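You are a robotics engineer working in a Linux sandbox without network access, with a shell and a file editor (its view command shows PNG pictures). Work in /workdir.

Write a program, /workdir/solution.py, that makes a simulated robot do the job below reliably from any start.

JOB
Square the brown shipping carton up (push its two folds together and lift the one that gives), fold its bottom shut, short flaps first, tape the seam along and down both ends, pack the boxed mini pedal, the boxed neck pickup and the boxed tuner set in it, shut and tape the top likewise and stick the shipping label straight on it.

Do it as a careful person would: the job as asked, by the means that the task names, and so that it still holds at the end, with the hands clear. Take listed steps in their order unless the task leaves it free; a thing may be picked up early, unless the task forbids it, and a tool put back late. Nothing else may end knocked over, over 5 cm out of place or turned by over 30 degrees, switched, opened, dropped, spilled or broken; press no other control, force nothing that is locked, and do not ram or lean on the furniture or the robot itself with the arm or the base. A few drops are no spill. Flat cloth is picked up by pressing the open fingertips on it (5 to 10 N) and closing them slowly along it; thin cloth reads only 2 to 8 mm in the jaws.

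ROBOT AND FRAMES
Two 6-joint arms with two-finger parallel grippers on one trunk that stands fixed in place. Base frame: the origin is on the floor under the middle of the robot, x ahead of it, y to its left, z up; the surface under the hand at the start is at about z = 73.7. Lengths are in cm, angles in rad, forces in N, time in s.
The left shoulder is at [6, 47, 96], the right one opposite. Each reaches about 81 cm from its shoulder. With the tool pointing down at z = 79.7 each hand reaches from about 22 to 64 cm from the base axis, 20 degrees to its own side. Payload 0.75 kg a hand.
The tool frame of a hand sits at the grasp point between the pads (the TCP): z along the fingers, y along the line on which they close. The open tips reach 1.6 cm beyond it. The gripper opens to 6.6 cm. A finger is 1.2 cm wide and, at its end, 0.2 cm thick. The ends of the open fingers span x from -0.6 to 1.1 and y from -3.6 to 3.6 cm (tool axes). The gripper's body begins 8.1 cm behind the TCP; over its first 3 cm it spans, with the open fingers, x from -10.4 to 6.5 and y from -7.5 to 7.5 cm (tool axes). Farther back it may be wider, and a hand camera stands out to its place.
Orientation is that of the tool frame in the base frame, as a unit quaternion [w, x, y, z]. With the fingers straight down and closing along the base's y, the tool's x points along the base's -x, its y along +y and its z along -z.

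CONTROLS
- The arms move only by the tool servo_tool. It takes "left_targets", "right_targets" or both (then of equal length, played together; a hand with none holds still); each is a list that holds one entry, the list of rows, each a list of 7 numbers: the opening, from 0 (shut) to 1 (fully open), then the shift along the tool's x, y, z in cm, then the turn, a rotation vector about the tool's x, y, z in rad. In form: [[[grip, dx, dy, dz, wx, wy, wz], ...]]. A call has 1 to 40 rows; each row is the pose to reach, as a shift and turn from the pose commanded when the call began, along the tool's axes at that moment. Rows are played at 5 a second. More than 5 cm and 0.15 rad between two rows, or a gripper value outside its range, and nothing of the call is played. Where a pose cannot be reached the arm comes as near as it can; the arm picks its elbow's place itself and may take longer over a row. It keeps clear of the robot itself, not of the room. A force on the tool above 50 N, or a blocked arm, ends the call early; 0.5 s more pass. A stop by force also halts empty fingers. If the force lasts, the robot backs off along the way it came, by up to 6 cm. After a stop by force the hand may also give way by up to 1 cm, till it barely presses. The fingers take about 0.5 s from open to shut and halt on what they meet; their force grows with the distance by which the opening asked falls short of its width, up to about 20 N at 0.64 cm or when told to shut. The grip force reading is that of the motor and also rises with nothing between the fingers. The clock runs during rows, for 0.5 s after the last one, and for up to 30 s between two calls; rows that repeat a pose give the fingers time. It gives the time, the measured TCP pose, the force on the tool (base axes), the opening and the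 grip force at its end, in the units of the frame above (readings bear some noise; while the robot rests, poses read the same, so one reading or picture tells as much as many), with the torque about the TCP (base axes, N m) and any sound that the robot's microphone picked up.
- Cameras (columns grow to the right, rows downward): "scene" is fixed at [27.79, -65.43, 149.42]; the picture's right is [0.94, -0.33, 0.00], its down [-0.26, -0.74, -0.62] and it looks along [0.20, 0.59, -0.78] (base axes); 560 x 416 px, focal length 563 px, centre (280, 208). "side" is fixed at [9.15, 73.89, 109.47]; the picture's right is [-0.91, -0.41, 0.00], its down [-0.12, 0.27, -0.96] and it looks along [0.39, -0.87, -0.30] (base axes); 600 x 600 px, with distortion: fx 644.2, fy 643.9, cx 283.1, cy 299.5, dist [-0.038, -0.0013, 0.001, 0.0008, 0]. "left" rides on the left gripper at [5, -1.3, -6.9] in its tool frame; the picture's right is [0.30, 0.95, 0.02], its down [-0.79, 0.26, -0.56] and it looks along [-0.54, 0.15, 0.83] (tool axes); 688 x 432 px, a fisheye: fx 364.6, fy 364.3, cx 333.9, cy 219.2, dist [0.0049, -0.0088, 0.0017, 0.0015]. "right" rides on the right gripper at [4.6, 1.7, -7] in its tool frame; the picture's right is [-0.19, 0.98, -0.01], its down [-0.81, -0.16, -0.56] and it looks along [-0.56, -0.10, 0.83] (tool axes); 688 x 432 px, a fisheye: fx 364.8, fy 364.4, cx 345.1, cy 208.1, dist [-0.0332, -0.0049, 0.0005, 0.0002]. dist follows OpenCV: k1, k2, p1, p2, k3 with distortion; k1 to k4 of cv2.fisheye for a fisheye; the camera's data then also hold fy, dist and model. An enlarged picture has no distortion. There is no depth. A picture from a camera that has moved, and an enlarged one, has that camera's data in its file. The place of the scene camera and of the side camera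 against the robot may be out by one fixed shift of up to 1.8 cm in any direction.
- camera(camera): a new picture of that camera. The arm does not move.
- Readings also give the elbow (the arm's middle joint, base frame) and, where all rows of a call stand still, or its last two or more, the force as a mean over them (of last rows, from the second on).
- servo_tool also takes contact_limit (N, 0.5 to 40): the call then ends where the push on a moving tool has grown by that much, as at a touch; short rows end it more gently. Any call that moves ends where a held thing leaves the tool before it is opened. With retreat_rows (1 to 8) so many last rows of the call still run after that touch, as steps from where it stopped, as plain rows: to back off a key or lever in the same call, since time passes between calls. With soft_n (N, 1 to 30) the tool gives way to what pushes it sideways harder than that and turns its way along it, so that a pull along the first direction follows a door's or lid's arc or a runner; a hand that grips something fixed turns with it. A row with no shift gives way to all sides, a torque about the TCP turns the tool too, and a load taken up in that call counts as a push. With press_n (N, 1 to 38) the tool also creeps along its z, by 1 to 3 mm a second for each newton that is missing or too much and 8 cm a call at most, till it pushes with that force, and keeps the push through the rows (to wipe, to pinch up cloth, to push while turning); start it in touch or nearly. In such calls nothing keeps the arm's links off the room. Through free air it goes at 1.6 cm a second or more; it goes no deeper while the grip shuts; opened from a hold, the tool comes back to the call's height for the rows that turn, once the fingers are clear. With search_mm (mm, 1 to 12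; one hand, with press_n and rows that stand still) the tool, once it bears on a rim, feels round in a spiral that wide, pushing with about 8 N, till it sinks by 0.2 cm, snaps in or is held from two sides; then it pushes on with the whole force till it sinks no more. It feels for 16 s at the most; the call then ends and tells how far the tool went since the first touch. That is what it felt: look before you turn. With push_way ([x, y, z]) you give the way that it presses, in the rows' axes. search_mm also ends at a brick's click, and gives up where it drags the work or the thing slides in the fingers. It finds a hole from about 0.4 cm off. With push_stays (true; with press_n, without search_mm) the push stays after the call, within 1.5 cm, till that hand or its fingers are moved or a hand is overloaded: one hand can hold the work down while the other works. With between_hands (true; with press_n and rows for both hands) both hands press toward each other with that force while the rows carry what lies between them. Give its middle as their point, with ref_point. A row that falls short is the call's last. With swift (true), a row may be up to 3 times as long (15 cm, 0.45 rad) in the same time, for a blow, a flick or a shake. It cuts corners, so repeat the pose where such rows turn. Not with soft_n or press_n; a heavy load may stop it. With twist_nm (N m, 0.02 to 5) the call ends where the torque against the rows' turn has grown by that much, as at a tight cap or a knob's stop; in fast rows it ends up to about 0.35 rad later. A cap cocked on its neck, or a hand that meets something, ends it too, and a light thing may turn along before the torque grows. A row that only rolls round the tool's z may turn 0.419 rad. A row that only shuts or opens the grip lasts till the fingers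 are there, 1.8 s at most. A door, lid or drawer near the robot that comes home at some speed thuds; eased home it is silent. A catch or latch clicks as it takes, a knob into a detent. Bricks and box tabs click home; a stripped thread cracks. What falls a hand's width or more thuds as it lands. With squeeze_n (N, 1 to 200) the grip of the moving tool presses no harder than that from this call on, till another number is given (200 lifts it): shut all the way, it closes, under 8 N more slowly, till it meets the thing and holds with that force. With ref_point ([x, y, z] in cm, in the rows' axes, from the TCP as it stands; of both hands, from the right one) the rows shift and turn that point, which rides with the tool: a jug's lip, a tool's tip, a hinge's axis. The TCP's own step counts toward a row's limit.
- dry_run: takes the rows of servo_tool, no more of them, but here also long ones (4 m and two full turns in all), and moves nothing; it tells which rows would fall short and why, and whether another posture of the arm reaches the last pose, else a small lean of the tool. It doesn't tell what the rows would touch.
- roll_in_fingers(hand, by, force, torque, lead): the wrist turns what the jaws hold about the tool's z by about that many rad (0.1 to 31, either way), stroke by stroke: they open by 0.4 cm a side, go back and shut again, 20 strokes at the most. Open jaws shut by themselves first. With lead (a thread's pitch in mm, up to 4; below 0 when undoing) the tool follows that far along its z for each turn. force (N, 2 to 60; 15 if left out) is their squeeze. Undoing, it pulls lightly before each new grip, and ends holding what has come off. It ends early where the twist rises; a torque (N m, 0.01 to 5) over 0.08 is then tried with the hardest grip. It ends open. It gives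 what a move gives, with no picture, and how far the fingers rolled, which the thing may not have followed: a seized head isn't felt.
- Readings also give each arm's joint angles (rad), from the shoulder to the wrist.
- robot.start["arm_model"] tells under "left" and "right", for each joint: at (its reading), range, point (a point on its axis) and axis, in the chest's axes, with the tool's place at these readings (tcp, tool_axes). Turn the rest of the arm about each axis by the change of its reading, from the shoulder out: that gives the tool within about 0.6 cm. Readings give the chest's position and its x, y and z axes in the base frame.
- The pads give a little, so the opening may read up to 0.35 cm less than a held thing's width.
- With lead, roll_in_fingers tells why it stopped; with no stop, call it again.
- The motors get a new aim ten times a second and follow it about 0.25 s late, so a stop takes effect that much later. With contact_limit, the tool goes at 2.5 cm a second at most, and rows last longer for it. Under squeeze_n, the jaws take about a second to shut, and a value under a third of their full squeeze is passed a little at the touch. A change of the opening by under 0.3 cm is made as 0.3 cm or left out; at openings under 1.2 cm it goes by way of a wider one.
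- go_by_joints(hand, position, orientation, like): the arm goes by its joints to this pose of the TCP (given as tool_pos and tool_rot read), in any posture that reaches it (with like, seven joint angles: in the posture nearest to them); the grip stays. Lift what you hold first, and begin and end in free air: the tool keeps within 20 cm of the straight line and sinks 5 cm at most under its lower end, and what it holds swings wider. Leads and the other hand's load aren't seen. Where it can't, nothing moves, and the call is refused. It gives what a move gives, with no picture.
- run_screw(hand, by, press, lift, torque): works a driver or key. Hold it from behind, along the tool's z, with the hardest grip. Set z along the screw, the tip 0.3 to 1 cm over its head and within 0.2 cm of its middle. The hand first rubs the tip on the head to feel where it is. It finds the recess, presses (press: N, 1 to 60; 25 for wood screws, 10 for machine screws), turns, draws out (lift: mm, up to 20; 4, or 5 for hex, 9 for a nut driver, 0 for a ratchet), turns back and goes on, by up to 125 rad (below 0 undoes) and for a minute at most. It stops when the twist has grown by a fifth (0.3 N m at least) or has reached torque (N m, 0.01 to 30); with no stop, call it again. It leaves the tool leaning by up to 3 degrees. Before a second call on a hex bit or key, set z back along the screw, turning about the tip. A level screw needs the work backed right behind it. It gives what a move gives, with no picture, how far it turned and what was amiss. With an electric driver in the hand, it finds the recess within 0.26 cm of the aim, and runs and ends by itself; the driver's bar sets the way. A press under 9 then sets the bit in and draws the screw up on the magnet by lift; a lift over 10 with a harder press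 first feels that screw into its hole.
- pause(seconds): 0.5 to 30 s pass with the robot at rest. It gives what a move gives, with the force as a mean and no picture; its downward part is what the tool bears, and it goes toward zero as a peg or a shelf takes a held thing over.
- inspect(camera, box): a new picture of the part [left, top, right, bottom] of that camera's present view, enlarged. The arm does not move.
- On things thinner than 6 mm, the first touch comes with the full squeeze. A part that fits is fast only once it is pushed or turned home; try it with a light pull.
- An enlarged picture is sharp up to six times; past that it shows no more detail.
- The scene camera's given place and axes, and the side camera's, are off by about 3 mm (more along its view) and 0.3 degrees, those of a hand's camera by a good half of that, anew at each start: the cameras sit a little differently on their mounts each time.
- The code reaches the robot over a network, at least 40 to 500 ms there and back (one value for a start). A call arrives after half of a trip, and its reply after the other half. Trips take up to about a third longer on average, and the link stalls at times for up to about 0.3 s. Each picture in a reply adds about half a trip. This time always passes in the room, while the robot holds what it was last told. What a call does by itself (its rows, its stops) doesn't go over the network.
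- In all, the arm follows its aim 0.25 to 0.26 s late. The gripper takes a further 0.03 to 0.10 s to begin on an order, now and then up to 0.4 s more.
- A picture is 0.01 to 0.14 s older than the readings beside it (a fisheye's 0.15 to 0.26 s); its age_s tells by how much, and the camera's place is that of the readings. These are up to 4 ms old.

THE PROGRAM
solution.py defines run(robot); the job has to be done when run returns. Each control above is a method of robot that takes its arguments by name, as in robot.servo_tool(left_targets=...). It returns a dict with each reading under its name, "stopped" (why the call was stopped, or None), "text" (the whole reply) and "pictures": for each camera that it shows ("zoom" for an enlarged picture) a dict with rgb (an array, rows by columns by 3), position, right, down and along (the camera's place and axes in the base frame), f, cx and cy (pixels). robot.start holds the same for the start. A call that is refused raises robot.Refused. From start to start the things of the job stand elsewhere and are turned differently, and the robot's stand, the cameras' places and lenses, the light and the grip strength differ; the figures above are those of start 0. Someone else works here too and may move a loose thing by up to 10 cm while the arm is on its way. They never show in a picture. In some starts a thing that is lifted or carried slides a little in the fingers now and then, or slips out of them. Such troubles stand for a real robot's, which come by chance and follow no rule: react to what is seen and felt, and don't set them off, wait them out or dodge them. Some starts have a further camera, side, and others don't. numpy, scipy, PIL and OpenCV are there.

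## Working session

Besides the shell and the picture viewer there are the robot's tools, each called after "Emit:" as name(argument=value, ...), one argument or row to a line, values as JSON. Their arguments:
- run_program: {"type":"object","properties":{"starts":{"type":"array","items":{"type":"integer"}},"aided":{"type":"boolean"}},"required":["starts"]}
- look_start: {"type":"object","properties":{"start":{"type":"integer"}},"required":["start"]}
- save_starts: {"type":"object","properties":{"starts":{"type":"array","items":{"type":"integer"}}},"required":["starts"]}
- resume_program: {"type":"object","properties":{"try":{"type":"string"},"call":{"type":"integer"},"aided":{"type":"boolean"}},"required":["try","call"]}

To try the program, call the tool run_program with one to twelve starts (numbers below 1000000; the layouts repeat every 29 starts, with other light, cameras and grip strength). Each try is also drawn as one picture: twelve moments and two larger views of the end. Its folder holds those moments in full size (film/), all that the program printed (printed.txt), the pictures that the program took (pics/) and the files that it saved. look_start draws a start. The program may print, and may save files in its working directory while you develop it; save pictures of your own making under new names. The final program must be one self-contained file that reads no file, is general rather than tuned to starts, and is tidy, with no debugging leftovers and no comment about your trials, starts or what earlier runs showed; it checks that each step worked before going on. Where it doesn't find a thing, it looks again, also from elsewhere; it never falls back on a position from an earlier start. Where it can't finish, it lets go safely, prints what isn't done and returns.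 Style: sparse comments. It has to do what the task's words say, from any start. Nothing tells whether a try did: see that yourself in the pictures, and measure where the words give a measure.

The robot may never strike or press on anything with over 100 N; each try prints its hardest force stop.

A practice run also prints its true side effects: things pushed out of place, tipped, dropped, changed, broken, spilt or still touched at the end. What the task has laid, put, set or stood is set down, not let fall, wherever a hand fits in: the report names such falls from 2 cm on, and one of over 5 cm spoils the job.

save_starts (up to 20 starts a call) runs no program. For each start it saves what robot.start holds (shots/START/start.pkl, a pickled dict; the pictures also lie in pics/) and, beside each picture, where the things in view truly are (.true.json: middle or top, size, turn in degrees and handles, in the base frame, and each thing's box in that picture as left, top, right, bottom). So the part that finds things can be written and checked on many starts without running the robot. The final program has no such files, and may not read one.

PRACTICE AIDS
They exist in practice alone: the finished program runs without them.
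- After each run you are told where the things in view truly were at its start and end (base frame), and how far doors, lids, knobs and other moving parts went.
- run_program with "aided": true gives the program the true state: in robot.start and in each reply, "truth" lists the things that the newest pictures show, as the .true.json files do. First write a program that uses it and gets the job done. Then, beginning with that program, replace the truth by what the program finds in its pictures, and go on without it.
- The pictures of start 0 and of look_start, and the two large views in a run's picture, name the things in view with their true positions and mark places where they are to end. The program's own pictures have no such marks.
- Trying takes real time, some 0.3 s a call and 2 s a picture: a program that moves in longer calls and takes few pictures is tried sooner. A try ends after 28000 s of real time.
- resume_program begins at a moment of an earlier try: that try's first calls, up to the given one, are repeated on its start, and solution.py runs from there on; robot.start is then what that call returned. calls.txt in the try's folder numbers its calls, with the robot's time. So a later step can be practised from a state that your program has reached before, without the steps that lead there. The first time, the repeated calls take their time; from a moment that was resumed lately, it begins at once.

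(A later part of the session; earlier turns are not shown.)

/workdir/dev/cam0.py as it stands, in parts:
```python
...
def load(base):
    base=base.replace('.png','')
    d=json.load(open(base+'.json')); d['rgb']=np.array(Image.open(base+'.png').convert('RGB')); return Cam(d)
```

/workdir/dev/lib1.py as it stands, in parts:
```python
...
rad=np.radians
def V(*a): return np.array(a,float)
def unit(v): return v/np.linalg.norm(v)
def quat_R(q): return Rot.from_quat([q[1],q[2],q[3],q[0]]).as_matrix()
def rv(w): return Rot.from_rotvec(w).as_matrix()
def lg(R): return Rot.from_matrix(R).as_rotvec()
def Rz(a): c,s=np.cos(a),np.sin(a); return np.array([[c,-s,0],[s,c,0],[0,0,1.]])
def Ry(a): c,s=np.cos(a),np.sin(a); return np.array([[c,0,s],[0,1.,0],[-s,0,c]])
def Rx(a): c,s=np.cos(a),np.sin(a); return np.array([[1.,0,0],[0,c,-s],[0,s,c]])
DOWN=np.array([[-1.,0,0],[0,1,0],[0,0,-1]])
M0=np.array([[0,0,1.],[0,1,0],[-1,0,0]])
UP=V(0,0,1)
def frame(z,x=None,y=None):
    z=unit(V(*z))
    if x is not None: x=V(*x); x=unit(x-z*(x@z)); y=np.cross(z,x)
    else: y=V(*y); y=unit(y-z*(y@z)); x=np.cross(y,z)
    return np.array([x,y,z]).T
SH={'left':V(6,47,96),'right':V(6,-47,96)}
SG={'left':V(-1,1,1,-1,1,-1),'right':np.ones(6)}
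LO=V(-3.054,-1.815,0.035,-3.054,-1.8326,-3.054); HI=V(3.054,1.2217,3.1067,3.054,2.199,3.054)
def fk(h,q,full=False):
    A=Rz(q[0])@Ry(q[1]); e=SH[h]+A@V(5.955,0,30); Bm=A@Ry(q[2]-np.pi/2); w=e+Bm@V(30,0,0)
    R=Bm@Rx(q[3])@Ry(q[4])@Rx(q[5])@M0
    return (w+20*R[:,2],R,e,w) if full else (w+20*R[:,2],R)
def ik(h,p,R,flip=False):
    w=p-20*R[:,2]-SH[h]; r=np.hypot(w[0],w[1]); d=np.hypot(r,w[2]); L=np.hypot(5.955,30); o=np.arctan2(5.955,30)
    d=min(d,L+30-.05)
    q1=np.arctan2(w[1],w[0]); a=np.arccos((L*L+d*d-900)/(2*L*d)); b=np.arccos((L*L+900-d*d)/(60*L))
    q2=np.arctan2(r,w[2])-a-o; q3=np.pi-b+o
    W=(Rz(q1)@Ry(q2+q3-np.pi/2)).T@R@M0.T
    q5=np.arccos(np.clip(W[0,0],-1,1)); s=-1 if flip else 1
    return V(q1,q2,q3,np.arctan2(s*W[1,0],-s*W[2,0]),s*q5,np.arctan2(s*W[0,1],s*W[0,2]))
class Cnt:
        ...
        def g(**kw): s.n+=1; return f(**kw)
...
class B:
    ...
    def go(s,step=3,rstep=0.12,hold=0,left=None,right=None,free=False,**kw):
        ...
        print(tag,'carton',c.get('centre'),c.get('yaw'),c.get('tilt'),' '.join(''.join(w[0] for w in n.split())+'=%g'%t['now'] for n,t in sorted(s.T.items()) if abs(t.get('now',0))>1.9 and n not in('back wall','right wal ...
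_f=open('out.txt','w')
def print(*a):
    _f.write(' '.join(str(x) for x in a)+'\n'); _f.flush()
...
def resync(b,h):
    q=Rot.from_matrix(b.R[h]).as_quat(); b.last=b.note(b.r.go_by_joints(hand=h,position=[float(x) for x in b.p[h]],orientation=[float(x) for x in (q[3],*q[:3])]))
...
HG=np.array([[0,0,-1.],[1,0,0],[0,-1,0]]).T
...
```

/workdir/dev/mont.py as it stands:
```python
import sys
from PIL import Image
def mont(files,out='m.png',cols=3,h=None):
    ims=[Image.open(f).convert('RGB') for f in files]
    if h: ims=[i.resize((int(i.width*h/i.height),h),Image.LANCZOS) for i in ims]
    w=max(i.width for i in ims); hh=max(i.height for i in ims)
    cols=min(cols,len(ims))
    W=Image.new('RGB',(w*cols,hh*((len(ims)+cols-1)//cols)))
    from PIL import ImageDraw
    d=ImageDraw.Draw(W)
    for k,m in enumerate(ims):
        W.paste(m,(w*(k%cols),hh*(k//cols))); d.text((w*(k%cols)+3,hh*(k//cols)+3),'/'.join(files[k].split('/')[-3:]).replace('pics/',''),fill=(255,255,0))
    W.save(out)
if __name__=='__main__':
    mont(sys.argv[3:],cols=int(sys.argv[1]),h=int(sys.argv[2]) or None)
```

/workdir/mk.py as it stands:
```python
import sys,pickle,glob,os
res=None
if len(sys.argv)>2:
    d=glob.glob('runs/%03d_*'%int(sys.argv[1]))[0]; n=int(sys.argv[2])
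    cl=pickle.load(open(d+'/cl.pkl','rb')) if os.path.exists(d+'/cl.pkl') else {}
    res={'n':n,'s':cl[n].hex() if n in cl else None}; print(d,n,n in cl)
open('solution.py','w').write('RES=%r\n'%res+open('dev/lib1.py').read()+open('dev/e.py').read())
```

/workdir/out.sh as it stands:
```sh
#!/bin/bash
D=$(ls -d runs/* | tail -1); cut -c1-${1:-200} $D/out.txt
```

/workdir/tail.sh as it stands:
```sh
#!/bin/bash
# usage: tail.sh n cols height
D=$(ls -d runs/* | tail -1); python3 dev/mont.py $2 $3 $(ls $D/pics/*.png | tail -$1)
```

```bash
cd /workdir && ./out.sh 230; ./tail.sh 10 4 280
```

```text
0 -5 [-0.04  0.1   0.02]
grip roller [ 62.13 -51.32  76.7 ] gx [ 0.99  0.16 -0.  ] grip at [-4.71 -1.89 -1.12] slip [ 0. -0.  1.] F [-5.2, 1.1, 4.2] gap 2.33
up roller [ 61.06 -51.96  86.21] gx [ 0.94  0.15 -0.29] grip at [-4.68 -1.9  -0.85] slip [-2. 15.  1.] F [1.0, 0.2, -12.7] gap 2.24
  STOP stopped in row 9 (right hand): the force on the tool passed its limit at 50 N (the readings are from
  STOP stopped in row 2 (right hand): the force on the tool passed its limit at 54 N (the readings are from
0.4 -4.5 [ 3.33 -0.38  4.42]
grip roller [ 65.77 -50.44  76.7 ] gx [ 0.97  0.23 -0.  ] grip at [-4.8  -1.91  3.67] slip [-3.  7.  4.] F [1.1, 0.1, 2.3] gap 0.0
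up roller [ 65.79 -50.29  76.7 ] gx [ 0.97  0.24 -0.  ] grip at [-5.38 -1.91 19.32] slip [-3.  5.  2.] F [0.5, -0.7, -7.0] gap 0.0
  STOP stopped in row 2 (right hand): the force on the tool passed its limit at 52 N (the readings are from
  STOP stopped in row 2 (right hand): the force on the tool passed its limit at 50 N (the readings are from
0.6 -5 [ 2.33 -0.36  4.01]
grip roller [ 68.27 -50.14  76.7 ] gx [ 0.97  0.23 -0.  ] grip at [-5.82 -2.35  3.34] slip [-1.  6.  4.] F [-2.3, 0.7, 3.6] gap 0.0
up roller [ 68.05 -50.28  76.7 ] gx [ 0.98  0.22 -0.  ] grip at [-6.03 -2.44 18.87] slip [-1.  4.  4.] F [1.0, 0.1, -7.3] gap 0.0
  STOP stopped in row 2 (right hand): the force on the tool passed its limit at 50 N (the readings are from
0.8 -6 [ 0.51 -0.22  0.78]
grip roller [ 66.75 -47.6   78.55] gx [0.96 0.28 0.1 ] grip at [-5.95 -3.78 -0.04] slip [-2. -5. -4.] F [2.8, 0.9, 11.9] gap 2.24
up roller [ 64.93 -48.04  90.15] gx [ 0.96  0.27 -0.01] grip at [-5.22 -3.43  0.66] slip [-2. -2. -3.] F [1.3, 0.2, -11.5] gap 2.24
-0.35 -7 [0.12 0.03 0.03]
grip roller [ 66.56 -46.84  76.7 ] gx [ 0.95  0.32 -0.  ] grip at [-6.2  -1.34 -1.2 ] slip [ 0.  1. -2.] F [-5.8, 0.0, 4.8] gap 2.27
up roller [ 65.33 -46.27  86.38] gx [ 0.9   0.34 -0.27] grip at [-6.16 -1.42 -1.07] slip [11. 13. -1.] F [1.3, -0.6, -11.3] gap 2.2
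```

View /workdir/m.png

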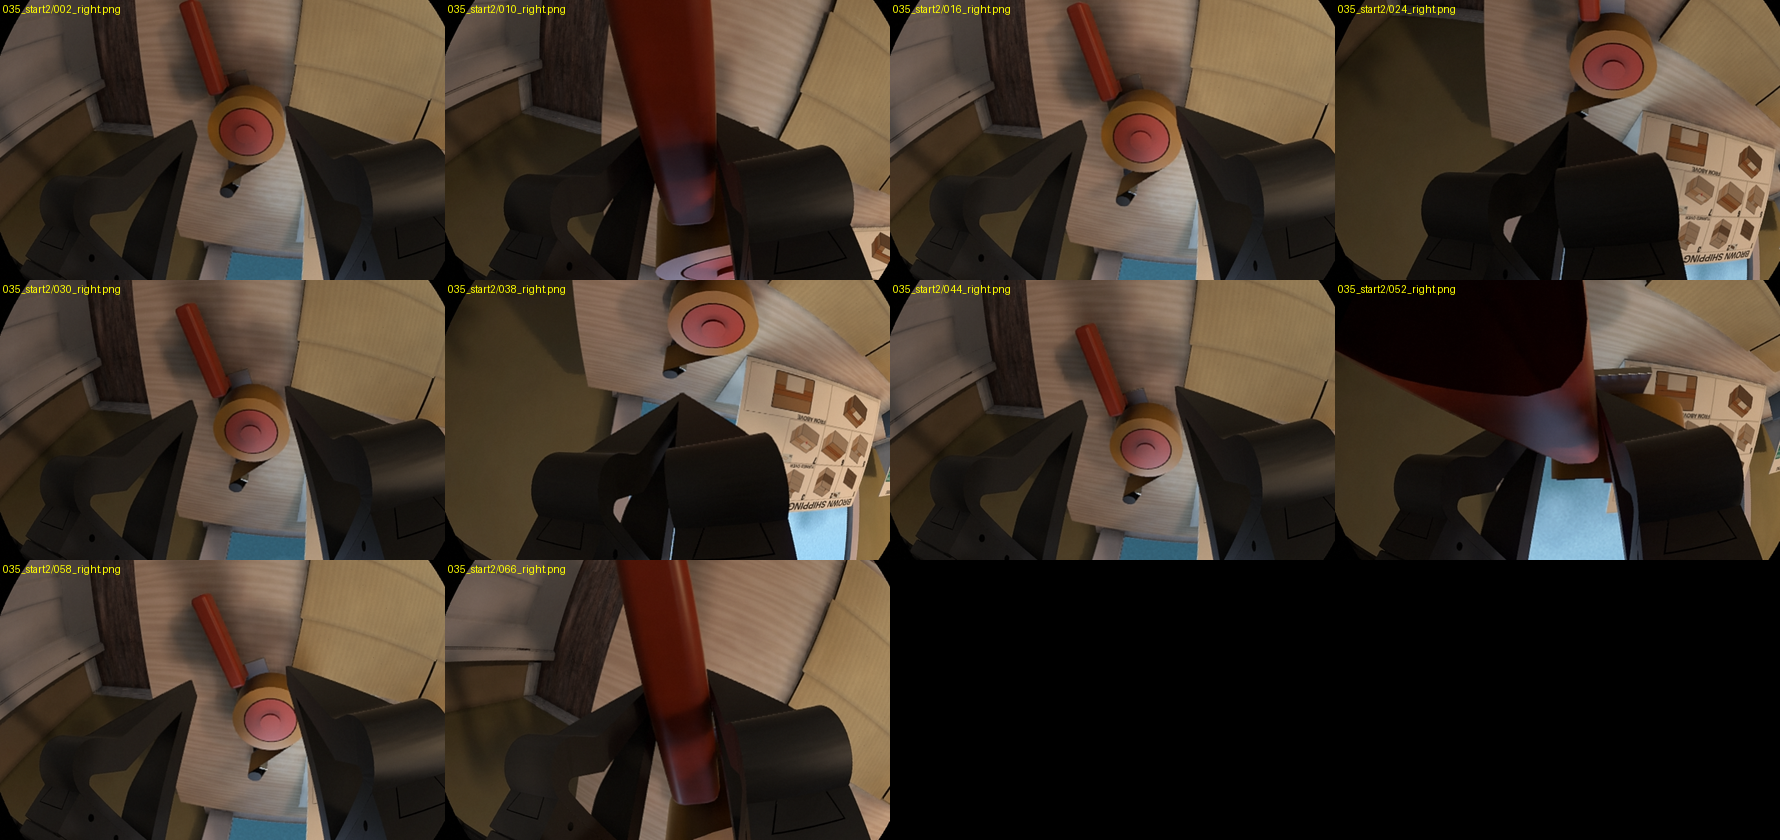

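```bash
cd /workdir && cat > dev/k1.py <<'EOF'
RES=None
exec(open('dev/lib1.py').read().replace("_f=open('out.txt','w')\ndef print","def _print"))
def path(C,a,H):
    A=Rz(a); out=[]
    for x,z,l in((13.5,-6,-5),(13.5,0,0),(11,1.2,5),(0,1.2,10),(-10,1.2,20),(-12.5,1.2,40),(-13.5,-1,62),(-13.5,-7,62),(-13.5,-7,40)):
        G=A@Ry(-rad(l))@HG; p=V(*C,73.7+H)+A@V(x,0,z)+G@(V(-5.5,-1.75,-.5)-V(14.1,-5,0)); R=G@Ry(-.3)@DOWN
        q=ik('right',p,R); out.append(np.r_[q,np.linalg.norm(p-20*R[:,2]-SH['right']),p])
    return np.array(out)
for C,a in(((36,-6),0),((40,-6),0),((40,-6),-.35),((40,-10),-.6),((38,0),-.35),((36,0),0)):
  for H in(18.95,10.8):
    o=path(C,a,H); print(C,a,H); print('  J4',o[:,3],'J5',o[:,4],'\n  J6',o[:,5],'d',o[:,6].round(),'end',o[-2,7:].round())
EOF
python3 dev/k1.py
```

```text
(36, -6) 0 18.95
  J4 [ 1.29  1.23  1.26  1.36  1.45 -2.88 -2.41 -2.56 -2.97] J5 [1.16 1.15 1.06 0.83 0.45 0.14 0.72 0.94 0.48] 
  J6 [ 1.68  1.74  1.59  1.37  1.2  -0.98 -1.63 -1.4  -0.86] d [56. 56. 53. 43. 35. 30. 25. 23. 25.] end [ 7. -6. 98.]
(36, -6) 0 10.8
  J4 [ 1.39  1.35  1.4   1.61  2.04 -3.06 -2.59 -2.65 -3.04] J5 [1.11 1.08 1.   0.81 0.5  0.47 1.02 1.25 0.85] 
  J6 [ 1.45  1.47  1.32  1.01  0.55 -0.78 -1.34 -1.2  -0.77] d [54. 54. 50. 40. 30. 25. 23. 23. 23.] end [ 7. -6. 90.]
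(40, -6) 0 18.95
  J4 [ 1.22  1.17  1.21  1.33  1.45  2.39 -2.65 -2.77  2.95] J5 [1.24 1.25 1.13 0.9  0.56 0.19 0.65 0.9  0.48] 
  J6 [ 1.87  1.91  1.68  1.39  1.17 -0.01 -1.46 -1.3  -0.57] d [60. 60. 56. 46. 37. 31. 25. 23. 26.] end [11. -6. 98.]
(40, -6) 0 10.8
  J4 [ 1.31  1.28  1.34  1.54  1.9   2.86 -2.8  -2.84  3.02] J5 [1.17 1.15 1.06 0.86 0.59 0.48 0.99 1.24 0.84] 
  J6 [ 1.61  1.61  1.41  1.07  0.63 -0.5  -1.25 -1.16 -0.66] d [58. 57. 53. 43. 32. 26. 23. 23. 24.] end [11. -6. 90.]
(40, -6) -0.35 18.95
  J4 [ 1.4   1.26  1.26  1.33 -0.89 -1.8  -2.01 -2.14 -2.2 ] J5 [0.85 0.83 0.73 0.43 0.04 0.46 0.84 0.94 0.6 ] 
  J6 [ 1.57  1.7   1.62  1.52 -2.6  -1.92 -1.93 -1.72 -1.45] d [51. 52. 49. 43. 39. 38. 37. 36. 35.] end [13.  5. 98.]
(40, -6) -0.35 10.8
  J4 [ 1.59  1.49  1.55  1.91 -3.01 -2.24 -2.18 -2.26 -2.44] J5 [0.84 0.79 0.69 0.44 0.25 0.58 0.97 1.07 0.79] 
  J6 [ 1.28  1.37  1.25  0.88 -0.49 -1.42 -1.65 -1.5  -1.14] d [49. 49. 46. 39. 35. 35. 36. 36. 33.] end [13.  5. 90.]
(40, -10) -0.6 18.95
  J4 [ 1.59  1.37  1.33  1.11 -1.44 -1.61 -1.77 -1.87 -1.86] J5 [0.69 0.64 0.52 0.14 0.36 0.73 1.   1.04 0.79] 
  J6 [ 1.38  1.59  1.59  1.81 -1.97 -2.04 -2.11 -1.92 -1.68] d [44. 45. 43. 39. 40. 41. 43. 42. 39.] end [16.  7. 98.]
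(40, -10) -0.6 10.8
  J4 [ 1.87  1.72  1.8   2.59 -2.12 -1.88 -1.9  -1.97 -2.06] J5 [0.72 0.63 0.51 0.25 0.42 0.77 1.06 1.11 0.88] 
  J6 [ 1.02  1.16  1.05  0.31 -1.24 -1.66 -1.86 -1.71 -1.37] d [41. 42. 40. 35. 35. 38. 41. 42. 37.] end [16.  7. 90.]
(38, 0) -0.35 18.95
  J4 [ 1.4   1.21  1.2   1.17 -1.2  -1.67 -1.91 -2.04 -2.04] J5 [0.73 0.72 0.61 0.29 0.16 0.51 0.83 0.89 0.61] 
  J6 [ 1.62  1.79  1.73  1.72 -2.27 -2.05 -2.06 -1.86 -1.61] d [52. 53. 51. 45. 43. 43. 43. 42. 41.] end [11. 11. 98.]
(38, 0) -0.35 10.8
  J4 [ 1.64  1.5   1.56  2.04 -2.51 -2.07 -2.08 -2.16 -2.28] J5 [0.72 0.66 0.56 0.3  0.25 0.59 0.92 0.99 0.74] 
  J6 [ 1.3   1.42  1.29  0.82 -0.93 -1.58 -1.8  -1.65 -1.29] d [50. 50. 47. 42. 39. 40. 42. 42. 39.] end [11. 11. 90.]
(36, 0) 0 18.95
  J4 [ 1.22  1.15  1.19  1.32  1.44 -2.71 -2.44 -2.58 -2.91] J5 [1.1  1.11 0.99 0.73 0.35 0.16 0.68 0.86 0.46] 
  J6 [ 1.85  1.91  1.73  1.46  1.24 -1.13 -1.62 -1.43 -0.91] d [59. 59. 56. 47. 39. 35. 31. 29. 31.] end [ 7.  0. 98.]
(36, 0) 0 10.8
  J4 [ 1.35  1.29  1.36  1.61  2.14 -2.98 -2.61 -2.67 -2.99] J5 [1.04 1.01 0.92 0.7  0.41 0.45 0.93 1.11 0.76] 
  J6 [ 1.59  1.61  1.43  1.08  0.49 -0.85 -1.38 -1.26 -0.8 ] d [57. 56. 53. 43. 35. 31. 29. 29. 29.] end [ 7.  0. 90.]
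```

```bash
cd /workdir && cat > dev/k2.py <<'EOF'
RES=None
exec(open('dev/lib1.py').read().replace("_f=open('out.txt','w')\ndef print","def _print"))
import glob
def axes(h,q):
    A=Rz(q[0])@Ry(q[1]); e=SH[h]+A@V(5.955,0,30); Bm=A@Ry(q[2]-np.pi/2); w=e+Bm@V(30,0,0)
    C=Bm@Rx(q[3]); D=C@Ry(q[4])
    return np.array([UP,A[:,1],A[:,1],Bm[:,0],C[:,1],D[:,0]]),np.array([SH[h],SH[h],e,w,w,w]),w+20*D[:,0],D@Rx(q[5])@M0
def jac(h,q):
    a,o,p,R=axes(h,q); return np.c_[np.cross(a,(p-o)/100),a]
def gfeat(h,q):
    a,o,p,R=axes(h,q); F=np.zeros((6,6))
    for k,(v,n) in enumerate(((o[2]-o[1],2),(o[3]-o[2],3),(R[:,2]*20,6),(R[:,0]*20,6),(R[:,1]*20,6),(np.cross(a[1],o[2]-o[1]),2))):
        F[:n,k]=a[:n]@np.cross(v/100,UP)
    return F
if __name__=='__main__':
  for runs in(['00[3-9]','01[0-4]'],['01[5-9]','02*','03*']):
    X=[];Y=[];E=[];M=[]
    for f in sum([glob.glob('runs/%s_*/log.pkl'%r) for r in runs],[]):
        for l in pickle.load(open(f,'rb')):
            for h,t in l.items():
                if len(t)<7: continue
                p,R,q,F,m,mp,mR=t; qc=ik(h,p,R,q[4]<0); e=qc-q
                if np.abs(e).max()>.12 or abs(q[4])<.3 or q[2]<.5: continue
                tau=jac(h,q)@np.r_[F,m]; X.append(np.c_[-np.diag(e),gfeat(h,q)]); Y.append(tau); E.append(e); M.append((f,h))
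    X=np.array(X);Y=np.array(Y);E=np.array(E); w=np.ones(Y.shape)
    for it in range(30):
        x=np.linalg.lstsq((X*w[...,None]).reshape(-1,12),(Y*w).ravel(),rcond=None)[0]; r=X@x-Y; s=np.median(abs(r),0)*1.5; w=1/s/np.sqrt(1+(r/s)**2)
    print(len(X),'kp',x[:6],'g',x[6:],'res',s)
    print(' |tau| pct',*[np.percentile(abs(Y),p,axis=0) for p in(25,50,75)])
EOF
python3 dev/k2.py
```

```text
275 kp [ 66.89  86.15 171.18   1.86  72.79   2.33] g [ 1.63 -3.41 -3.14  0.76 -0.04  1.8 ] res [0.65 1.69 1.65 0.37 1.69 0.09]
 |tau| pct [0.18 0.79 1.19 0.12 0.43 0.04] [0.57 1.52 1.86 0.28 1.26 0.07] [1.44 2.46 3.16 0.61 2.1  0.09]
390 kp [ 61.38 157.53 207.06  28.71  30.49   8.11] g [ 6.96  3.52  1.55 -0.02 -0.01 -2.98] res [1.18 1.93 1.56 0.79 2.44 0.1 ]
 |tau| pct [0.4  0.98 1.44 0.18 0.72 0.04] [1.27 1.93 2.44 0.5  1.68 0.07] [2.42 4.09 3.47 1.   2.32 0.15]
```

```bash
cd /workdir && cat > dev/e.py <<'EOF'
def run(robot):
    b=B(robot); rng=np.random.default_rng(1); D=[]
    for h,s in(('left',1),('right',-1)):
        b.p[h]=V(38,22*s,100); b.R[h]=DOWN; resync(b,h)
    for i in range(22):
        tg={}
        for h,s in(('left',1),('right',-1)):
            while True:
                p=V(rng.uniform(26,50),s*rng.uniform(14,45),rng.uniform(92,108))
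                t=V(rng.uniform(35,50),rng.uniform(0,25) if s>0 else rng.uniform(-40,0),74)
                z=unit(t-p); az=np.arctan2(*(p-SH[h])[1::-1])+rng.uniform(-1.3,1.3)
                R=frame(z,x=-Rz(az)@V(1,0,.5))@Ry(.6); q=ik(h,p,R)
                if (q>LO+.3).all() and (q<HI-.3).all() and q[2]>.7 and q[4]>.4 and abs(q[3])<2 and R[2,2]<0: break
            tg[h]=(p,R,1)
        b.go(free=True,**tg); pics={h:b.r.camera(camera=h) for h in tg}
        D.append((b.last,{h:(pics[h]['truth'],pics[h]['pictures'][h]) for h in tg}))
        for k in range(3):
            b.go(**{h:fk(h,ik(h,b.p[h],b.R[h])+rng.choice([-.03,.03],6)) for h in tg})
        b.go(hold=5,**{h:(None,) for h in tg})
    pickle.dump(D,open('cal.pkl','wb'))
EOF
python3 mk.py
```

```text
(no output)
```

Emit:
run_program(
  starts=[2,5],
  aided=true,
)

```text
start 2: the program ran to its end; ended at 166 s after 156 calls; force stops 0; side effects: none; picture: runs/036_start2/film.png
truly, at the start (base frame, cm): brown shipping carton middle [42.6, -10.9, 73.9], turned -100.0 degrees; boxed mini pedal middle [33.5, 19.7, 75.9], turned -99.0 degrees; brown shipping carton inside top [38.2, -10.1, 82.6], turned -100.0 degrees; boxed neck pickup middle [50.5, 23.7, 75.6], turned 85.0 degrees; boxed tuner set middle [41.8, 20.6, 75.7], turned 70.0 degrees; shipping label middle [61.8, 20.1, 81.3], turned -74.0 degrees; brown shipping carton left bottom flap middle [34.3, -5.8, 74.6], turned to 0.0 degrees (shut 90.0, open 0.0); brown shipping carton front bottom flap middle [33.3, -9.2, 73.9], turned to 0.0 degrees (shut 90.0, open 0.0); brown shipping carton left wall middle [43.2, -7.4, 74.6], turned to 2.0 degrees (shut 90.0, open 0.0); brown shipping carton back bottom flap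 middle [30.3, -25.9, 74.9], turned to 0.0 degrees (shut 90.0, open 0.0); brown shipping carton right bottom flap middle [30.0, -29.4, 74.2], turned to -0.0 degrees (shut 90.0, open 0.0); brown shipping carton back wall middle [39.5, -27.6, 74.9], turned to 178.0 degrees (shut 90.0, open 0.0); brown shipping carton left top flap middle [52.0, -9.1, 74.6], turned to 0.0 degrees (shut 90.0, open 0.0); brown shipping carton front top flap middle [51.8, -12.6, 73.9], turned to 0.0 degrees (shut 90.0, open 0.0); power lead middle [42.6, 35.1, 74.0]; brown shipping carton right wall middle [38.9, -31.1, 74.2], turned to 2.0 degrees (shut 90.0, open 0.0)
truly, at the end (base frame, cm): brown shipping carton middle [42.6, -10.9, 73.9], turned -100.0 degrees; boxed mini pedal middle [33.5, 19.7, 75.9], turned -99.0 degrees; brown shipping carton inside top [38.2, -10.1, 82.6], turned -100.0 degrees; boxed neck pickup middle [50.5, 23.7, 75.6], turned 85.0 degrees; boxed tuner set middle [41.8, 20.6, 75.7], turned 70.0 degrees; shipping label middle [61.8, 20.1, 81.3], turned -74.0 degrees; patch lead middle [38.3, 46.3, 74.1]; patch plug middle [48.6, 42.1, 74.4], turned -96.0 degrees; patch plug middle [47.4, 53.0, 74.4], turned -69.0 degrees; power lead middle [42.6, 35.1, 74.0]; brown shipping carton right bottom flap middle [30.0, -29.4, 74.2], turned to -0.0 degrees (shut 90.0, open 0.0); brown shipping carton right wall middle [38.9, -31.1, 74.2], turned to 2.0 degrees (shut 90.0, open 0.0); brown shipping carton back bottom flap middle [30.3, -25.9, 74.9], turned to 0.0 degrees (shut 90.0, open 0.0); power plug middle [52.9, 37.2, 74.3], turned -97.0 degrees; power plug middle [52.1, 55.0, 74.3], turned -96.0 degrees; red tape gun middle [47.4, -48.8, 76.7], turned 10.0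 degrees
truly, parts that move: brown shipping carton left bottom flap turns from 90 (shut) to 0 (open) degrees: 0 at the start, 0 to 0 on the way, 0 at the end; brown shipping carton front bottom flap turns from 90 (shut) to 0 (open) degrees: 0 at the start, 0 to 0 on the way, 0 at the end; brown shipping carton left wall turns from 90 (shut) to 0 (open) degrees: 2 at the start, 2 to 2 on the way, 2 at the end; brown shipping carton back bottom flap turns from 90 (shut) to 0 (open) degrees: 0 at the start, 0 to 0 on the way, 0 at the end; brown shipping carton right bottom flap turns from 90 (shut) to 0 (open) degrees: -0 at the start, -0 to -0 on the way, -0 at the end; brown shipping carton back wall turns from 90 (shut) to 0 (open) degrees: 178 at the start, 178 to 178 on the way, 178 at the end; brown shipping carton left top flap turns from 90 (shut) to 0 (open) degrees: 0 at the start, 0 to 0 on the way, 0 at the end; brown shipping carton front top flap turns from 90 (shut) to 0 (open) degrees: 0 at the start, 0 to 0 on the way, 0 at the end

start 5: the program ran to its end; ended at 187 s after 156 calls; force stops 0; side effects: none; picture: runs/036_start5/film.png
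truly, at the start (base frame, cm): brown shipping carton middle [44.2, -4.5, 73.7], turned -84.0 degrees; boxed mini pedal middle [27.8, 12.7, 75.6], turned 100.0 degrees; brown shipping carton inside top [39.8, -5.0, 82.3], turned -84.0 degrees; boxed neck pickup middle [36.8, 19.0, 75.3], turned -87.0 degrees; boxed tuner set middle [44.1, 14.5, 75.4], turned -96.0 degrees; shipping label middle [58.5, 21.7, 81.0], turned -84.0 degrees; brown shipping carton front bottom flap middle [34.9, -5.5, 73.7], turned to 0.0 degrees (shut 90.0, open 0.0); brown shipping carton left bottom flap middle [34.9, -2.0, 74.3], turned to 0.0 degrees (shut 90.0, open 0.0); brown shipping carton back bottom flap middle [36.7, -22.4, 74.6], turned to 0.0 degrees (shut 90.0, open 0.0); brown shipping carton left wall middle [43.8, -1.0, 74.3], turned to 2.0 degrees (shut 90.0, open 0.0); brown shipping carton back wall middle [46.1, -21.4, 74.6], turned to 178.0 degrees (shut 90.0, open 0.0); brown shipping carton right bottom flap middle [37.5, -25.9, 74.0], turned to -0.0 degrees (shut 90.0, open 0.0); brown shipping carton right wall middle [46.4, -24.9, 74.0], turned to 2.0 degrees (shut 90.0, open 0.0); power lead middle [34.4, 37.5, 74.1]; brown shipping carton left top flap middle [52.8, 0.0, 74.3], turned to 0.0 degrees (shut 90.0, open 0.0); brown shipping carton front top flap middle [53.5, -3.5, 73.7], turned to 0.0 degrees (shut 90.0, open 0.0)
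truly, at the end (base frame, cm): brown shipping carton middle [44.2, -4.5, 73.7], turned -84.0 degrees; boxed mini pedal middle [27.8, 12.7, 75.6], turned 100.0 degrees; brown shipping carton inside top [39.8, -5.0, 82.3], turned -84.0 degrees; boxed neck pickup middle [36.8, 19.0, 75.3], turned -87.0 degrees; boxed tuner set middle [44.1, 14.5, 75.4], turned -96.0 degrees; shipping label middle [58.5, 21.7, 81.0], turned -84.0 degrees; patch plug middle [37.6, 45.1, 74.1], turned -132.0 degrees; power plug middle [39.0, 40.0, 74.0], turned -103.0 degrees; patch plug middle [42.6, 51.9, 74.1], turned -122.0 degrees; power lead middle [34.4, 37.5, 74.1]; power plug middle [46.0, 42.2, 74.1], turned -84.0 degrees; patch lead middle [32.0, 54.4, 73.8]; power plug middle [39.5, 60.2, 74.0], turned -84.0 degrees; brown shipping carton right bottom flap middle [37.5, -25.9, 74.0], turned to -0.0 degrees (shut 90.0, open 0.0); red tape gun middle [51.6, -45.8, 76.4], turned 35.0 degrees; brown shipping carton back bottom flap middle [36.7, -22.4, 74.6], turned to 0.0 degrees (shut 90.0, open 0.0)
truly, parts that move: brown shipping carton front bottom flap turns from 90 (shut) to 0 (open) degrees: 0 at the start, 0 to 0 on the way, 0 at the end; brown shipping carton left bottom flap turns from 90 (shut) to 0 (open) degrees: 0 at the start, 0 to 0 on the way, 0 at the end; brown shipping carton back bottom flap turns from 90 (shut) to 0 (open) degrees: 0 at the start, 0 to 0 on the way, 0 at the end; brown shipping carton left wall turns from 90 (shut) to 0 (open) degrees: 2 at the start, 2 to 2 on the way, 2 at the end; brown shipping carton back wall turns from 90 (shut) to 0 (open) degrees: 178 at the start, 178 to 178 on the way, 178 at the end; brown shipping carton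 right bottom flap turns from 90 (shut) to 0 (open) degrees: -0 at the start, -0 to -0 on the way, -0 at the end; brown shipping carton right wall turns from 90 (shut) to 0 (open) degrees: 2 at the start, 2 to 2 on the way, 2 at the end; brown shipping carton left top flap turns from 90 (shut) to 0 (open) degrees: 0 at the start, 0 to 0 on the way, 0 at the end
```

```bash
cd /workdir && ./out.sh 150 | head; cat > dev/k3.py <<'EOF'
__name__='x'; exec(open('dev/k2.py').read())
L=pickle.load(open(glob.glob('runs/036*/log.pkl')[0],'rb')); h='right'; q0=None
for l in L[:16]:
    p,R,q,F,m,mp,mR=l[h]; qc=ik(h,p,R); 
    if q0 is not None: print(np.sign((qc-q0).round(4)).astype(int),((qc-q)*1000).round(),(jac(h,q)@np.r_[F,m]).round(1),(axes(h,q)[0][3:]@m).round(2))
    q0=qc
EOF
python3 dev/k3.py
```

```text
[-1 -1 -1 -1 -1  1] [ -1. -26. -15.  -3.  -9.   3.] [-0.3  1.6  0.5 -0.1 -0.4  0. ] [0.1  0.3  0.01]
[ 1 -1  1 -1 -1  1] [  6. -27.   1.  -5.  -5.   7.] [-0.2  0.  -2.9  0.2 -1.6 -0. ] [ 0.11  0.36 -0.01]
[-1  1 -1  1  1  1] [  0.  -5. -16.   4.   7.   7.] [ 0.3  0.6  2.8 -0.2  1.2 -0.1] [-0.11 -0.28 -0.05]
[0 0 0 0 0 0] [  0.  -5. -16.   3.   7.   7.] [ 0.2  0.5  2.7 -0.2  1.1 -0. ] [-0.12 -0.37 -0.02]
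[ 1 -1  1 -1 -1 -1] [  1. -13.  -3.  -2.  -2.  -3.] [ 0.5  0.  -2.5 -0.1 -1.5  0. ] [0.12 0.11 0.01]
[ 1  1  1  1 -1 -1] [ 3.  1. -1.  4. -4. -4.] [-0.2 -0.7 -0.9 -0.5  0.3 -0. ] [-0.15  0.27 -0.04]
[-1  1 -1  1  1 -1] [  1.   1. -19.  -1.  10.  -0.] [-0.2  0.3  2.5  0.2  0.9  0. ] [-0.13 -0.36  0.02]
[ 1  1  1 -1 -1 -1] [-2.  0. -1. -5. -8. -8.] [-0.1 -0.9 -1.  -0.1  0.5  0. ] [0.13 0.32 0.01]
[0 0 0 0 0 0] [-2.  0. -3. -3. -4. -8.] [-0.2 -0.8 -0.8 -0.2  0.5  0. ] [0.15 0.32 0.03]
[ 1  1 -1 -1  1  1] [  2.  -5. -19.  -5.  15.   6.] [-0.6 -0.1  2.6  0.4  1.5 -0. ] [ 0.15 -0.23 -0.04]
[ 1  1  1  1 -1  1] [ 0. -6.  0.  0.  0.  1.] [-0.1 -1.  -0.7 -0.4  0.5  0. ] [-0.11  0.29  0.03]
[-1 -1  1 -1 -1 -1] [  0. -33.   1.  -5.  -3.  -4.] [ 1.   0.1 -3.2 -0.  -1.9 -0. ] [ 0.11  0.27 -0.03]
[ 1  1  1  1  1 -1] [ 2. -8.  4.  0.  4. -1.] [-0.4 -1.  -0.2 -0.4  0.2  0.1] [-0.08 -0.35  0.06]
[0 0 0 0 0 0] [ 2. -8.  4.  0.  2.  0.] [-0.1 -1.1 -0.1 -0.2  0.3  0.1] [-0.09 -0.36  0.07]
[-1 -1  1  1 -1 -1] [ -4. -27. -15.   5.  -2.  -5.] [ 0.3  2.1  1.1  0.2 -0.3  0. ] [-0.1   0.21  0.03]
```

```bash
cd /workdir && cat > dev/k3.py <<'EOF'
__name__='x'; exec(open('dev/k2.py').read())
for f in sorted(glob.glob('runs/036*/log.pkl')):
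  L=pickle.load(open(f,'rb'))
  for h in('left','right'):
    q0=None; S=[];E=[];G=[];FF=[];Q=[];N=[]
    for l in L:
        p,R,q,F,m,mp,mR=l[h]; qc=ik(h,p,R); qm=ik(h,mp,mR)
        if q0 is not None and abs(abs(qc-q0)-.03).max()<.002 and abs(qc-qm).max()<.08: S.append(np.sign(qc-q0)); E.append(qc-qm); G.append(gfeat(h,qm)); FF.append(np.r_[F,m]); Q.append(qm); N.append(q-qm)
        q0=qc
    S,E,G,FF=map(np.array,(S,E,G,FF)); E*=1000; print(f,h,len(S),'q noise',np.std(N,0)*1000,np.mean(N,0)*1000)
    T=[]
    for j,ks in enumerate(([],[0,1,2],[1,2],[2,3],[2,3],[3])):
        X=np.c_[np.ones(len(S)),S[:,j],G[:,j,ks]]; x=np.linalg.lstsq(X,E[:,j],rcond=None)[0]; print('  J',j+1,x.round(1),'res',np.std(X@x-E[:,j]).round(1)); T.append(E[:,j]-X[:,2:]@x[2:])
    T=np.array(T).T/1000
    for name,fn in(('pinv',lambda J:(np.linalg.pinv(J[:,:3]),np.linalg.pinv(J[:,3:]))),('inv',lambda J:(np.linalg.inv(J)[:3],np.linalg.inv(J)[3:])),('3',lambda J:(np.c_[np.linalg.inv(J[:3,:3]),np.zeros((3,3))],np.c_[np.zeros((3,3)),np.linalg.inv(J[3:,3:])]))):
        for k in(0,1):
            X=np.concatenate([-fn(jac(h,q))[k]*t for q,t in zip(Q,T)]); y=FF[:,3*k:3*k+3].ravel(); x=np.linalg.lstsq(X,y,rcond=None)[0]
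            if h=='right': print('   ',name,'FM'[k],x.round(),np.std(y).round(2),np.std(X@x-y).round(2))
EOF
python3 dev/k3.py
```

```text
runs/036_start2/log.pkl left 66 q noise [0.81 0.9  1.03 0.97 1.2  1.22] [ 0.    0.56  0.35  0.01 -0.22  0.76]
  J 1 [1.4 2.2] res 4.4
  J 2 [  1.4  10.4  24.2  45.2 -26.7] res 4.3
  J 3 [ 3.7  7.9 39.   8.9] res 5.3
  J 4 [ -0.4   3.4  37.3 -10.7] res 2.4
  J 5 [  2.6   5.5  22.6 -19.7] res 3.8
  J 6 [  0.5   4.  -19.1] res 5.0
runs/036_start2/log.pkl right 66 q noise [0.76 0.99 0.84 1.14 1.   1.04] [ 0.16  0.43  0.41 -0.33 -0.07 -0.76]
  J 1 [-1.4  1.7] res 3.1
  J 2 [ 0.  11.1 56.5 29.5 10.9] res 4.3
  J 3 [ 2.2  8.1 37.9  7.4] res 5.0
  J 4 [-0.6  4.5 44.7 -1.5] res 2.7
  J 5 [  1.3   3.7  29.8 -19.3] res 3.7
  J 6 [ -0.7   2.3 -10.4] res 4.2
    pinv F [ 17. 116. 248.  -2.  35.  -0.] 4.9 3.09
    pinv M [21. -8. -1. 23. 73. 18.] 0.15 0.1
    inv F [ 27. 108. 114.   5.   0. -37.] 4.9 2.67
    inv M [-1. -5.  3. 17. 29. -1.] 0.15 0.11
    3 F [-21.  82. 125.   0.   0.   0.] 4.9 3.29
    3 M [ 0.  0. -0. 18. 30. -0.] 0.15 0.1
runs/036_start5/log.pkl left 66 q noise [0.86 0.8  1.12 0.98 1.13 1.34] [-0.22  0.21  0.51  0.12 -0.42  0.82]
  J 1 [1.  2.7] res 2.8
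  J 2 [ 13.9  11.1  40.7  85.4 -17. ] res 2.7
  J 3 [-11.5   6.8 -14.7   5. ] res 3.7
  J 4 [-0.6  4.7 36.7 -1.6] res 2.2
  J 5 [-1.3  4.7 41.3 -0.1] res 3.7
  J 6 [ 1.1  3.5 -7.5] res 4.1
runs/036_start5/log.pkl right 66 q noise [0.82 0.95 0.99 1.04 1.02 1.26] [ 0.12  0.35  0.47 -0.38  0.01 -0.84]
  J 1 [-1.   1.4] res 3.0
  J 2 [ 10.9  11.6  33.   71.2 -24. ] res 2.6
  J 3 [-2.5  7.2 24.4 21.1] res 3.1
  J 4 [ 0.   4.  44.6 -5.9] res 2.1
  J 5 [-0.4  4.8 19.5  4.5] res 3.2
  J 6 [ -0.5   3.1 -10.7] res 4.3
    pinv F [  2.  40. 236.  14.  61.  -0.] 4.37 3.43
    pinv M [13.  2.  1. 21. 98.  6.] 0.2 0.12
    inv F [-9. 41. 99. -1. 19. 13.] 4.37 3.17
    inv M [-3.  2. -4. 17. 45. -3.] 0.2 0.12
    3 F [  6.  27. 111.   0.   0.   0.] 4.37 3.63
    3 M [ 0. -0.  0. 18. 46. -1.] 0.2 0.11
```

```bash
cd /workdir && cat > dev/k3.py <<'EOF'
__name__='x'; exec(open('dev/k2.py').read())
AL=[]
for f in sorted(glob.glob('runs/036*/log.pkl')):
  L=pickle.load(open(f,'rb'))
  for h in('left','right'):
    q0=None; S=[];E=[];G=[];FF=[];Q=[]
    for l in L:
        p,R,q,F,m,mp,mR=l[h]; qc=ik(h,p,R); qm=ik(h,mp,mR)
        if q0 is not None and abs(abs(qc-q0)-.03).max()<.002 and abs(qc-qm).max()<.08: S.append(np.sign(qc-q0)); E.append(qc-qm); G.append(gfeat(h,qm)); FF.append(np.r_[F,m]); Q.append(qm); AL.append((S[-1],G[-1],jac(h,qm),(p-mp)/100,lg(R@mR.T)))
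        q0=qc
    S,E,G,FF=map(np.array,(S,E,G,FF))
    for name,fn in(('pinv',lambda J:(np.linalg.pinv(J[:,:3]),np.linalg.pinv(J[:,3:]))),('3',lambda J:(np.c_[np.linalg.inv(J[:3,:3]),np.zeros((3,3))],np.c_[np.zeros((3,3)),np.linalg.inv(J[3:,3:])]))):
        for k in(0,1):
            X=np.concatenate([-fn(jac(h,q))[k]*t for q,t in zip(Q,S)]); y=FF[:,3*k:3*k+3].ravel(); x=np.linalg.lstsq(X,y,rcond=None)[0]
            print(h,name,'FM'[k],x.round(2),np.std(y).round(2),np.std(X@x-y).round(2))
X=np.concatenate([J[:,:3].T@np.c_[np.diag(s),g] for s,g,J,e,r in AL]+[.1*J[:,3:].T@np.c_[np.diag(s),g] for s,g,J,e,r in AL]); y=np.concatenate([a[3] for a in AL]+[.1*a[4] for a in AL])
Xs=lambda s,g:np.c_[np.diag(s),np.eye(6)[:,[1]]*g[1,:3],np.eye(6)[:,[2]]*g[2,1:3],np.eye(6)[:,[3]]*g[3,2:4],np.eye(6)[:,[4]]*g[4,2:4]]
X=np.concatenate([J[:,:3].T@Xs(s,g) for s,g,J,e,r in AL]+[.1*J[:,3:].T@Xs(s,g) for s,g,J,e,r in AL])
x=np.linalg.lstsq(X,y,rcond=None)[0]; print((x*1000).round(1),np.std(y[:len(y)//2])*100,np.std((X@x-y)[:len(y)//2])*100,np.std((X@x-y)[len(y)//2:])*10)
EOF
python3 dev/k3.py
```

```text
left pinv F [ 0.11  1.29  2.64 -0.21  0.07 -0.  ] 4.87 2.72
left pinv M [-0.01  0.01 -0.01  0.09  0.65  0.04] 0.19 0.08
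left 3 F [0.09 0.99 1.34 0.   0.   0.  ] 4.87 2.82
left 3 M [ 0.   -0.    0.    0.08  0.31  0.01] 0.19 0.03
right pinv F [ 0.19  1.38  2.75  0.05  0.15 -0.  ] 4.9 2.63
right pinv M [-0.   -0.01  0.02  0.11  0.48  0.03] 0.15 0.07
right 3 F [0.1  1.09 1.48 0.   0.   0.  ] 4.9 2.75
right 3 M [ 0.   -0.    0.    0.1   0.22  0.01] 0.15 0.04
left pinv F [ 0.16  1.35  2.24 -0.15  0.01 -0.  ] 4.59 2.74
left pinv M [0.   0.   0.01 0.12 0.49 0.04] 0.16 0.06
left 3 F [0.13 1.04 1.12 0.   0.   0.  ] 4.59 2.72
left 3 M [ 0.   -0.    0.    0.1   0.24  0.01] 0.16 0.04
right pinv F [0.14 1.35 2.17 0.04 0.18 0.  ] 4.37 2.62
right pinv M [ 0.01  0.01 -0.    0.11  0.67  0.02] 0.2 0.08
right 3 F [0.06 1.06 1.17 0.   0.   0.  ] 4.37 2.56
right 3 M [ 0.   -0.    0.    0.1   0.31  0.01] 0.2 0.04
[ 1.7 11.2  7.6  4.   3.9  3.  49.7 33.2 -2.5 29.6 14.7 33.   3.2 16.1  0.8] 0.421895765903748 0.09854841100023777 0.002784234151698708
```

```bash
cd /workdir && cat dev/cam0.py; cat > dev/k4.py <<'EOF'
__name__='x'; exec(open('dev/k2.py').read())
from scipy.optimize import least_squares
def proj(p,P,x=np.zeros(6)):
    R=np.array([p['right'],p['down'],p['along']]).T; d=(P-p['position']-x[:3])@(rv(x[3:])@R)
    r=np.hypot(d[:,0],d[:,1]); t=np.arctan2(r,d[:,2]); k=p['dist']; t=t*(1+k[0]*t**2+k[1]*t**4+k[2]*t**6+k[3]*t**8)
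    return np.c_[p['cx']+p['f']*t*d[:,0]/r,p['cy']+p['fy']*t*d[:,1]/r]
CU=np.array([[i,j,k] for i in(-.5,.5) for j in(-.5,.5) for k in(-.5,.5)])
for f in sorted(glob.glob('runs/036*/cal.pkl')):
  for last,d in pickle.load(open(f,'rb')):
    h='left'; T,p=d[h]
    T=[t for t in T if 'box' in t and ('boxed' in t['name'] or t['name'] in('label feeder','shipping label')) and min(t['box'][:2])>1 and t['box'][2]<686 and t['box'][3]<430]
    if len(T)<4: continue
    def res(x):
        o=[]
        for t in T:
            u=proj(p,V(*t['centre'])+(CU*t['size'])@Rz(rad(t['yaw'])).T,x); o+=list(np.r_[u.min(0),u.max(0)]-t['box'])
        return o
    s=least_squares(res,np.zeros(6),loss='soft_l1'); R=quat_R(last[h+'_tool_rot']); tp=V(*last[h+'_tool_pos']); D=rv(s.x[3:])
    print(np.std(s.fun).round(1),np.delete(last[h+'_joint angles'],2)*SG[h],'dtcp',(p['position']+s.x[:3]+D@(tp-p['position'])-tp).round(1),'rot w',np.degrees(s.x[3:]).round(1),'tool',np.degrees(R.T@s.x[3:]).round(1))
EOF
python3 dev/k4.py
```

```text
import numpy as np, cv2, json
from PIL import Image
class Cam:
    def __init__(s,d):
        s.p=np.array(d['position'],float)
        R=np.array([d['right'],d['down'],d['along']],float).T
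        u,_,v=np.linalg.svd(R); s.R=u@v
        s.f=np.array([d['f'],d.get('fy',d['f'])]); s.c=np.array([d['cx'],d['cy']])
        s.model=d.get('model'); s.dist=np.array(d.get('dist',[0,0,0,0,0]),float); s.rgb=d.get('rgb')
    def proj(s,P):
        X=(np.asarray(P,float)-s.p)@s.R
        if s.model=='fisheye':
            r=np.hypot(X[...,0],X[...,1])+1e-12; t=np.arctan2(r,X[...,2]); k=s.dist
            td=t*(1+k[0]*t**2+k[1]*t**4+k[2]*t**6+k[3]*t**8)
            xy=X[...,:2]*(td/r)[...,None]
        else:
            xy=X[...,:2]/X[...,2:]
            if s.model:
                k1,k2,p1,p2,k3=s.dist; x,y=xy[...,0],xy[...,1]; r2=x*x+y*y; g=1+k1*r2+k2*r2*r2
                xy=np.stack([x*g+2*p1*x*y+p2*(r2+2*x*x),y*g+p1*(r2+2*y*y)+2*p2*x*y],-1)
        return xy*s.f+s.c
    def ray(s,uv):
        xy=(np.asarray(uv,float)-s.c)/s.f
        if s.model=='fisheye':
            td=np.linalg.norm(xy,axis=-1)+1e-12; t=td.copy(); k=s.dist
            for _ in range(8): t=td/(1+k[0]*t**2+k[1]*t**4+k[2]*t**6+k[3]*t**8)
            d=np.concatenate([xy*(np.sin(t)/td)[...,None],np.cos(t)[...,None]],-1)
        else:
            u=xy.copy()
            if s.model:
                for _ in range(6):
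                    r2=(u*u).sum(-1,keepdims=True); u=xy/(1+s.dist[0]*r2+s.dist[1]*r2*r2)
            d=np.concatenate([u,np.ones(u.shape[:-1]+(1,))],-1)
        return d@s.R.T
    def onz(s,uv,z):
        d=s.ray(uv); return s.p+d*((z-s.p[2])/d[...,2:])
def load(base):
    base=base.replace('.png','')
    d=json.load(open(base+'.json')); d['rgb']=np.array(Image.open(base+'.png').convert('RGB')); return Cam(d)
```

```bash
cd /workdir && python3 -c "
import pickle
D=pickle.load(open('runs/036_start2/cal.pkl','rb'))
T,p=D[0][1]['left']; print([(t['name'],t.get('box')) for t in T]); print({k:v for k,v in p.items() if k!='rgb'}); print(T[1])
"; ls runs/036_start2/pics | head -12; python3 dev/mont.py 4 280 $(ls runs/036_start2/pics/*left.png | head -9 | tail -8)
```

```text
[('brown shipping carton', None), ('boxed mini pedal', None), ('brown shipping carton inside', None), ('boxed neck pickup', None), ('boxed tuner set', None), ('shipping label', None), ('patch lead', None), ('patch plug', None), ('power lead', None), ('patch plug', None), ('brown shipping carton right wall', None), ('brown shipping carton right bottom flap', None), ('brown shipping carton back wall', None), ('brown shipping carton back bottom flap', None), ('power plug', None), ('brown shipping carton right top flap', None)]
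{'position': array([35.33, 49.64, 99.49]), 'right': array([ 0.3682,  0.6799, -0.6342]), 'down': array([0.8292, 0.0684, 0.5547]), 'along': array([ 0.4205, -0.7301, -0.5386]), 'f': 346.7, 'cx': 359.0, 'cy': 203.3, 'fy': 346.3, 'dist': array([-0.0297, -0.0061,  0.0019,  0.0017]), 'model': 'fisheye', 'age_s': 0.191}
{'name': 'boxed mini pedal', 'centre': [33.5, 19.7, 75.9], 'size': [10.8, 5.5, 4.2], 'yaw': -99.0, 'tilt': 0, 'foot_top_z': [73.8, 78.0]}
000_left.json
000_left.png
000_right.json
000_right.png
000_scene.json
000_scene.png
000_side.json
000_side.png
004_left.json
004_left.png
005_right.json
005_right.png
```

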